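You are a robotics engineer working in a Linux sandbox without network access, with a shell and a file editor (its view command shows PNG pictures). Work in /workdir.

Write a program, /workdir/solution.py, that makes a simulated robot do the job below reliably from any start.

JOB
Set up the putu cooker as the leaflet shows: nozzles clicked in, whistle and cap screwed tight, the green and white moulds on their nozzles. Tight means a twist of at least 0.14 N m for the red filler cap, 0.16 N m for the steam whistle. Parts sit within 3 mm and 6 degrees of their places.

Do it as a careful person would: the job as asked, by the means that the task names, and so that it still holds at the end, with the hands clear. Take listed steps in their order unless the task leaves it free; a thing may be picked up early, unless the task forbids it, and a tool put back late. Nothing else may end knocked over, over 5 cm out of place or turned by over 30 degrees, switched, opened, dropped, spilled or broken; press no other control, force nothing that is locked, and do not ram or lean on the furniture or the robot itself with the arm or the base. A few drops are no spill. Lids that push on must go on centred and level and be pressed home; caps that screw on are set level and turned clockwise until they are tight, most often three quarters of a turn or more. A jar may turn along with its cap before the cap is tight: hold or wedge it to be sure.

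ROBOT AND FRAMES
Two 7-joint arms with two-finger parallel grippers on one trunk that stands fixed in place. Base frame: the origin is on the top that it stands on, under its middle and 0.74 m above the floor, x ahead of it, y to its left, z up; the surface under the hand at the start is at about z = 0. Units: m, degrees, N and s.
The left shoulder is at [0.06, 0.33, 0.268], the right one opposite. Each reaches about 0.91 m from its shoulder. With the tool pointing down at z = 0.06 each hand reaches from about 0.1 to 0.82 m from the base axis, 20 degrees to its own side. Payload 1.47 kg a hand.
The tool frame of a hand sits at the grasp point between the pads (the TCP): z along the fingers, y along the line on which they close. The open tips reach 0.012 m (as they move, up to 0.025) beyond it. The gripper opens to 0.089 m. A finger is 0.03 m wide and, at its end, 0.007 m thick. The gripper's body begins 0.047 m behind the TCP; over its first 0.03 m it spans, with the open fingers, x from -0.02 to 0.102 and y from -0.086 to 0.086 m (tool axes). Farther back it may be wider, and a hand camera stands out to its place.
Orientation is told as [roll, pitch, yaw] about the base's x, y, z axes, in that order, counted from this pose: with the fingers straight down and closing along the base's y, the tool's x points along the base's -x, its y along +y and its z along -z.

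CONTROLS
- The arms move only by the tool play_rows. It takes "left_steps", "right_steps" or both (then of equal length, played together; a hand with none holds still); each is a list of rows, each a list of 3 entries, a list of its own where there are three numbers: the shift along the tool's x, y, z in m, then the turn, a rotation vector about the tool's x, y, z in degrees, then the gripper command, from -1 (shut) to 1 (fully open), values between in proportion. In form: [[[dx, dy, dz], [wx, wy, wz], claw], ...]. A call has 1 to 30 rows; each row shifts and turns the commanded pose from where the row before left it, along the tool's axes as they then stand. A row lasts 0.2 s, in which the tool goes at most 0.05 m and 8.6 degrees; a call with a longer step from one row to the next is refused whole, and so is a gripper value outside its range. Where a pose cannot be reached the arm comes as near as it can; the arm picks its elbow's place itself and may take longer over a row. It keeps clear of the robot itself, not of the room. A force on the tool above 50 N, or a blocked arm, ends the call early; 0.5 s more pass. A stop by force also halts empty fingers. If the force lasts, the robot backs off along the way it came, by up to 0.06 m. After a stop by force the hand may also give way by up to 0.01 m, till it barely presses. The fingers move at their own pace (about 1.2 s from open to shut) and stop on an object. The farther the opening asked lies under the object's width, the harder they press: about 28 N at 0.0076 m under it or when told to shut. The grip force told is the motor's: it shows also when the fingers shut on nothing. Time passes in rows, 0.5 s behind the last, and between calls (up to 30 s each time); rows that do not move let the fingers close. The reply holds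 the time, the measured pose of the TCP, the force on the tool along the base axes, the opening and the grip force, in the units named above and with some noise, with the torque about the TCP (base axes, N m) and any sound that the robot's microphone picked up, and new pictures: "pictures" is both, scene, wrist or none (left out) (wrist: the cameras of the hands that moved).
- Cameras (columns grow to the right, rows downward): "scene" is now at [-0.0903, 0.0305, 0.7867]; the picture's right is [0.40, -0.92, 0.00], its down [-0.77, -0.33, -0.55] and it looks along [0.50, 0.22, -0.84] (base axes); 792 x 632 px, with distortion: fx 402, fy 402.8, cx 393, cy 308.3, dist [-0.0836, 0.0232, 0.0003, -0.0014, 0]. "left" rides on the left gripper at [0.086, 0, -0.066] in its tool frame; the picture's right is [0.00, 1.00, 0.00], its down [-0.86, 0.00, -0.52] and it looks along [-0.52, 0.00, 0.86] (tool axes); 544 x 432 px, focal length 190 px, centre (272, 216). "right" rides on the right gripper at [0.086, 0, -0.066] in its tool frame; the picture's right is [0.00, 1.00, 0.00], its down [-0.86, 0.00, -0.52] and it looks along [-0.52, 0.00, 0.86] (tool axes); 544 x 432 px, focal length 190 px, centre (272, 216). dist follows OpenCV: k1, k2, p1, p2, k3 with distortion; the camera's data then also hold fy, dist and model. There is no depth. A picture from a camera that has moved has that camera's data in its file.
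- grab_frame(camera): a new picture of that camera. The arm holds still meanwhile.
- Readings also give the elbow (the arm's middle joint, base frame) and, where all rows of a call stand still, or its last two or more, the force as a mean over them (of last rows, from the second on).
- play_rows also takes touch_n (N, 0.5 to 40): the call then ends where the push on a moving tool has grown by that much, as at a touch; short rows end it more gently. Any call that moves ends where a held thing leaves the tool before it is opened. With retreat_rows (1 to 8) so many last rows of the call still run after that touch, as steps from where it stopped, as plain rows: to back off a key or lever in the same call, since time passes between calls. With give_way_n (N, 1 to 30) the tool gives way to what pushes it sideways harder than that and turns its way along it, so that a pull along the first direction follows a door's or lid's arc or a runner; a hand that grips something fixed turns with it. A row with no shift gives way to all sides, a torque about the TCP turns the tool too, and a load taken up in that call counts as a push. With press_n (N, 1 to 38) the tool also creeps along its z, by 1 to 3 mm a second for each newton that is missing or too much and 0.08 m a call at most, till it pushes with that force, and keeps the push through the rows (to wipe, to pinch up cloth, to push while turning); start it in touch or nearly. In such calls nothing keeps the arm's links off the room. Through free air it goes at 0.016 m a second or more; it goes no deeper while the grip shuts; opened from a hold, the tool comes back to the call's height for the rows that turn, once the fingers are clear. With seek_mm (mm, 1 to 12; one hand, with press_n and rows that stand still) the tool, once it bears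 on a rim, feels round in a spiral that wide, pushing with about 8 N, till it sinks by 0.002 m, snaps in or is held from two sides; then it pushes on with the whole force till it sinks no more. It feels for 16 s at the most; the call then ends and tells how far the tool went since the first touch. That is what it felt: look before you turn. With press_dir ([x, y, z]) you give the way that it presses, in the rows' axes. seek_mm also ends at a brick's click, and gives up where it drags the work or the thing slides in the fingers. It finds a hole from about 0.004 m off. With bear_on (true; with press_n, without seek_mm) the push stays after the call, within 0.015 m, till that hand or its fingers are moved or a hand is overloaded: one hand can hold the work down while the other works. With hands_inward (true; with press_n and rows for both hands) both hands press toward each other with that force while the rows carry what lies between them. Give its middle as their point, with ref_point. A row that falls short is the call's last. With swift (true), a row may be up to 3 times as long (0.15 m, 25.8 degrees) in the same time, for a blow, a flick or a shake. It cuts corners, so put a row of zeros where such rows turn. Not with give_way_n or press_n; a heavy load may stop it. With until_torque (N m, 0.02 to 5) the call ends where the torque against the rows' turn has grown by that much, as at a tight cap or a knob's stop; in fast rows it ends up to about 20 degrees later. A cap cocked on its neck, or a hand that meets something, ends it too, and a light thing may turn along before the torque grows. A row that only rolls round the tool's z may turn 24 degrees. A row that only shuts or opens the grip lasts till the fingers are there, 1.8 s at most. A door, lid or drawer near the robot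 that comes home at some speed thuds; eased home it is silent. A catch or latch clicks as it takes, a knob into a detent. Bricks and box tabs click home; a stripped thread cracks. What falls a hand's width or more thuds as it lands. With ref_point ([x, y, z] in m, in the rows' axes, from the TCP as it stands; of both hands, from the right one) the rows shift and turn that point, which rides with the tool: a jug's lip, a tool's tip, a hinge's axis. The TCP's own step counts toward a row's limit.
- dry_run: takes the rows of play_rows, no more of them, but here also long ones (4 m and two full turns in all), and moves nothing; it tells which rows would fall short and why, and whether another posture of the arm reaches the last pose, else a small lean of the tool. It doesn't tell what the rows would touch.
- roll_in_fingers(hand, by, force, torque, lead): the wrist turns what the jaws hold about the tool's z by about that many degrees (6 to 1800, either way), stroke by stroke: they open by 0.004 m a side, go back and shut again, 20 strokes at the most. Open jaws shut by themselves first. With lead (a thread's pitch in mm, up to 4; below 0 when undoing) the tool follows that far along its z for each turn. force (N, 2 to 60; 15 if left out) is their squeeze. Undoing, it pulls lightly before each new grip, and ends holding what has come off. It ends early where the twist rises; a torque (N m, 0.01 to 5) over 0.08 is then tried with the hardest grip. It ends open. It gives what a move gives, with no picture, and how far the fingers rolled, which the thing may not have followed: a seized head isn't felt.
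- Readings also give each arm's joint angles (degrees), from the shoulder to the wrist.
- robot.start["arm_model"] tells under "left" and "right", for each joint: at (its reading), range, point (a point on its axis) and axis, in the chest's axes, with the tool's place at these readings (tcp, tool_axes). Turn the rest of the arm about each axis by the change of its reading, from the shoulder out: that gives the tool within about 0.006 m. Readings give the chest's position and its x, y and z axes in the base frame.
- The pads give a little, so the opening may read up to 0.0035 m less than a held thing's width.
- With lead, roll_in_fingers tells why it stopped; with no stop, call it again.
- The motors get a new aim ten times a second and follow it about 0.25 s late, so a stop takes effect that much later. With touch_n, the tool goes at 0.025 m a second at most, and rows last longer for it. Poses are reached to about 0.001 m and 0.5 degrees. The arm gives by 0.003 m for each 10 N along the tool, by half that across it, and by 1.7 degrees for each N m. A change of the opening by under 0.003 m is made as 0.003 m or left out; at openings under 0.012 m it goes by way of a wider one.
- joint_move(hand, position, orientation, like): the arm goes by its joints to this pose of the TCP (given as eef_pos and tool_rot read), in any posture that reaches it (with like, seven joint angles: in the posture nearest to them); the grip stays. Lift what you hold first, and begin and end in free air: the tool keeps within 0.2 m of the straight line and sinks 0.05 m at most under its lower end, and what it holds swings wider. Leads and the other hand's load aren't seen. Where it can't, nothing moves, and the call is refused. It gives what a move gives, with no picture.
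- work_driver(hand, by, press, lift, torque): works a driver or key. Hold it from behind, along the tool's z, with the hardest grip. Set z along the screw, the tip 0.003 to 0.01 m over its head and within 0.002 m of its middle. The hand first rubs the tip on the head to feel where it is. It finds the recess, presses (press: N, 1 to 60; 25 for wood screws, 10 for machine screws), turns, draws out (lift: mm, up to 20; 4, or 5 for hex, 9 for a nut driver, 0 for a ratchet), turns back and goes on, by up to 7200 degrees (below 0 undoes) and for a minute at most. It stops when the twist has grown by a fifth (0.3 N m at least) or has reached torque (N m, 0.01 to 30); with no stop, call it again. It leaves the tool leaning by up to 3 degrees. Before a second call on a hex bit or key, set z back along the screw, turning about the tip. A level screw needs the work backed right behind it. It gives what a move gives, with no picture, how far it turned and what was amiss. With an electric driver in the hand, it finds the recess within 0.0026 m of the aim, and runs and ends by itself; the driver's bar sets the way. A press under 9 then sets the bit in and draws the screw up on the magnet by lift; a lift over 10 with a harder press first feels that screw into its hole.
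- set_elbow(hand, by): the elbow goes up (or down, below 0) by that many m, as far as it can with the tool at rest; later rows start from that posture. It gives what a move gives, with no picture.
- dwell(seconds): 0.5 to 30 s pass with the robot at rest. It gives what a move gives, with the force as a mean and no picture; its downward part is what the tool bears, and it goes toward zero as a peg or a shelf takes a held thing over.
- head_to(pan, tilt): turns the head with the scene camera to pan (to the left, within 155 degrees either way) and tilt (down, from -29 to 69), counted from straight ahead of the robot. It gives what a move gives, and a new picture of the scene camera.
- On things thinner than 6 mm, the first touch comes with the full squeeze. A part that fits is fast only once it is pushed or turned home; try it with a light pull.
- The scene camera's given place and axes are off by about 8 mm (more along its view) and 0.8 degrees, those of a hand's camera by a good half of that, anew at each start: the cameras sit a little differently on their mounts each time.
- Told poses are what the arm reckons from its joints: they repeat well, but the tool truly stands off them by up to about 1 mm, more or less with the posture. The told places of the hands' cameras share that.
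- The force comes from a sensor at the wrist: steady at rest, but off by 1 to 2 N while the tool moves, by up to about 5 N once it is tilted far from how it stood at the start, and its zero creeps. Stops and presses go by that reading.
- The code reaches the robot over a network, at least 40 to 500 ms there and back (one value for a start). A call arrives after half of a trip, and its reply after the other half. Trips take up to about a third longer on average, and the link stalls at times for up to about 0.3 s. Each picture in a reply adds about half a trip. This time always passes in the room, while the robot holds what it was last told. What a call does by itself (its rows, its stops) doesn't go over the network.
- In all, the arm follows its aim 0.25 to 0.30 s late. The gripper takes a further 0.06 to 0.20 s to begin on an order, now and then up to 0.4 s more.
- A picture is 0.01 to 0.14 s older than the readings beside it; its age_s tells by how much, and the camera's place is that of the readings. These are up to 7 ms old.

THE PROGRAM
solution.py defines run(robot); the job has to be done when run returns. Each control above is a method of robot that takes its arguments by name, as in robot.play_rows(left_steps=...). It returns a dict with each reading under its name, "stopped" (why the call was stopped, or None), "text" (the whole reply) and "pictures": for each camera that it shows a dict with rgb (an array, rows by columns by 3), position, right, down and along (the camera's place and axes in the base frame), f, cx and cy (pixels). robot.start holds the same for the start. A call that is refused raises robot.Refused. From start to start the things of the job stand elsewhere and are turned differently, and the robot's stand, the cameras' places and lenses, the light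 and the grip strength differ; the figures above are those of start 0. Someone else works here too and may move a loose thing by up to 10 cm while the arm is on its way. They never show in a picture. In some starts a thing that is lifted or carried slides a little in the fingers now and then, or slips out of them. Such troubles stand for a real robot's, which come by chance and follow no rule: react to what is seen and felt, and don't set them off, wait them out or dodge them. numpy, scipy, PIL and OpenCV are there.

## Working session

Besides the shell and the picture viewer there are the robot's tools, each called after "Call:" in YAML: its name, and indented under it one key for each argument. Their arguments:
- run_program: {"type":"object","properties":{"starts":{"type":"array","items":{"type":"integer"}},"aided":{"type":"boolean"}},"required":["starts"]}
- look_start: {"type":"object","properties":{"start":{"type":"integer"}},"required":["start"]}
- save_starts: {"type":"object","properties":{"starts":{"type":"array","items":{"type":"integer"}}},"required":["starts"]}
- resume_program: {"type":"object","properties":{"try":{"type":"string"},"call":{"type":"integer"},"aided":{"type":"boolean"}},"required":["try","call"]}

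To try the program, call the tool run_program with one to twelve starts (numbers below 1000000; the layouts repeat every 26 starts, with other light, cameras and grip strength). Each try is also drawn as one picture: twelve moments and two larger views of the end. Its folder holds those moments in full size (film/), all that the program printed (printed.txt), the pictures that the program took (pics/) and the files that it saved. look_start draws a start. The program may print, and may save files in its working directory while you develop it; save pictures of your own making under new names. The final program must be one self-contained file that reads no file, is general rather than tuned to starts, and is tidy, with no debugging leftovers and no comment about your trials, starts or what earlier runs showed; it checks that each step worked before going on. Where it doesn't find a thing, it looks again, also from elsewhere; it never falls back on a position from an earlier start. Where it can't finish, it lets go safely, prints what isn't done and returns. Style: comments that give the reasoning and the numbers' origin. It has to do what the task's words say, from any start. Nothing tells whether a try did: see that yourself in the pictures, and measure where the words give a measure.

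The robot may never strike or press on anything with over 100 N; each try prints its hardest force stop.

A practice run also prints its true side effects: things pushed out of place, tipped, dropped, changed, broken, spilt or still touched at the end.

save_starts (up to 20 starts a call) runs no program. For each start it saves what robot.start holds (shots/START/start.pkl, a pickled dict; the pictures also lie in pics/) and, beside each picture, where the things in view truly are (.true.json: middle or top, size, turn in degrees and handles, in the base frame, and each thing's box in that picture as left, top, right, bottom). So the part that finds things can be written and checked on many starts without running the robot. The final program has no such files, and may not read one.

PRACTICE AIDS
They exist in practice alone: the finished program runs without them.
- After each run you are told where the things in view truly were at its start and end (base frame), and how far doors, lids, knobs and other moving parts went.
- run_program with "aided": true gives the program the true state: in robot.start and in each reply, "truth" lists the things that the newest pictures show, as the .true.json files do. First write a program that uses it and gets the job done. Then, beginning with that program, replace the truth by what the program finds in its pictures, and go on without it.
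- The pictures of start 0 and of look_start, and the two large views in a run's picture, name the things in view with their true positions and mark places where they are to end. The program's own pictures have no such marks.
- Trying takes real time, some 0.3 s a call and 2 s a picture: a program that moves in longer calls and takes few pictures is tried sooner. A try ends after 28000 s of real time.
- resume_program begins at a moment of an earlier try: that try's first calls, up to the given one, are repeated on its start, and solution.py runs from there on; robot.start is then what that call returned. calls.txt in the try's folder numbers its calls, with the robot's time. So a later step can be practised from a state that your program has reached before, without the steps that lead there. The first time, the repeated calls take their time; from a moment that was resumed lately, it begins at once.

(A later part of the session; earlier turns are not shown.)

View /workdir/m.png

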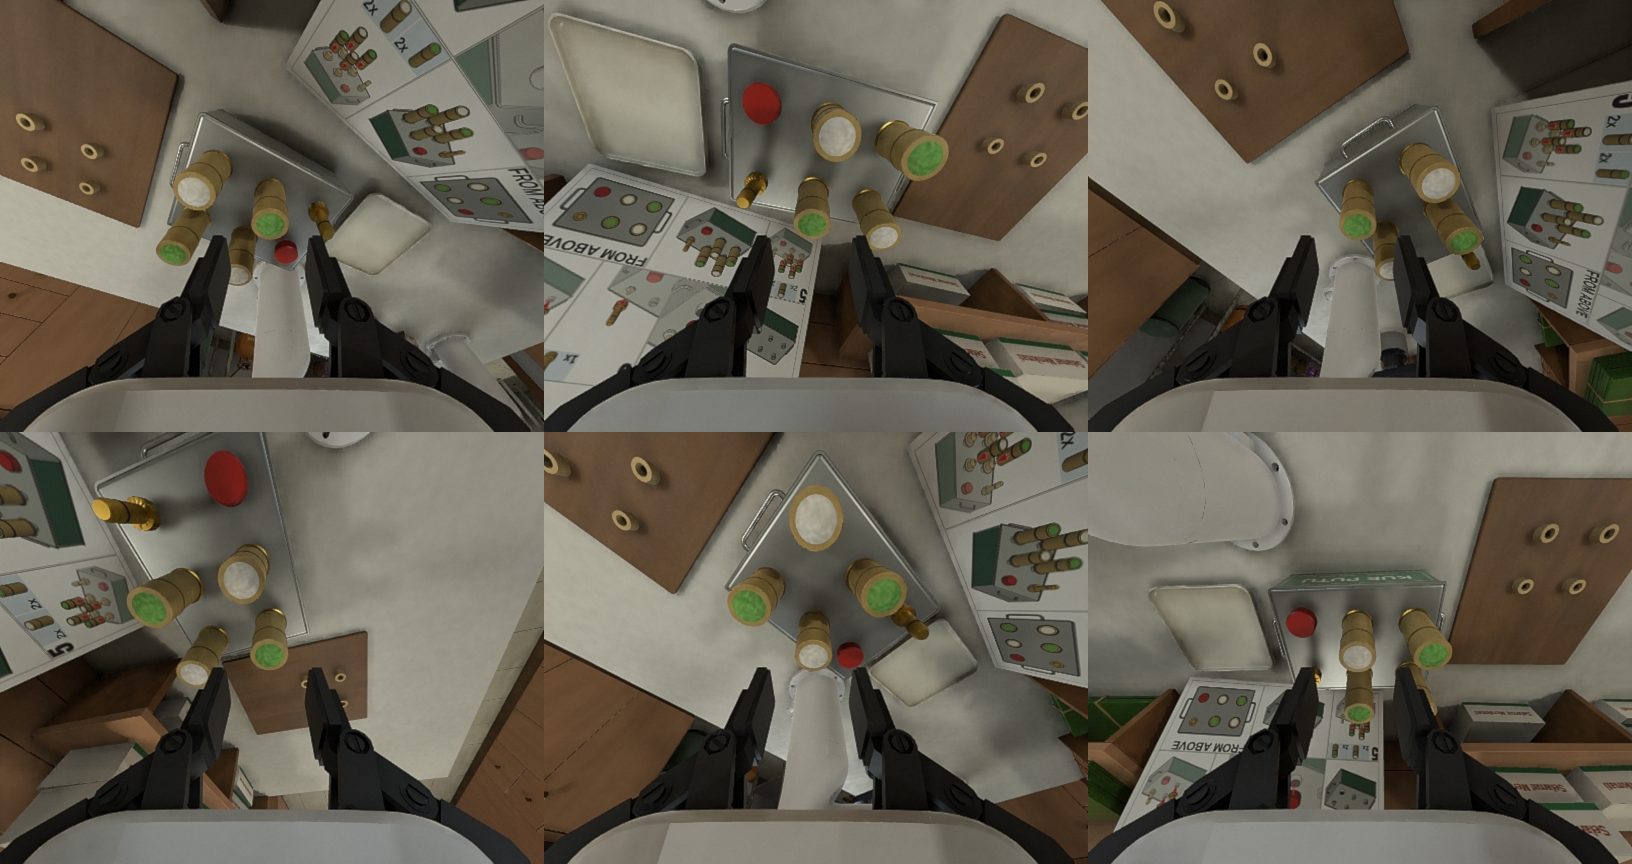

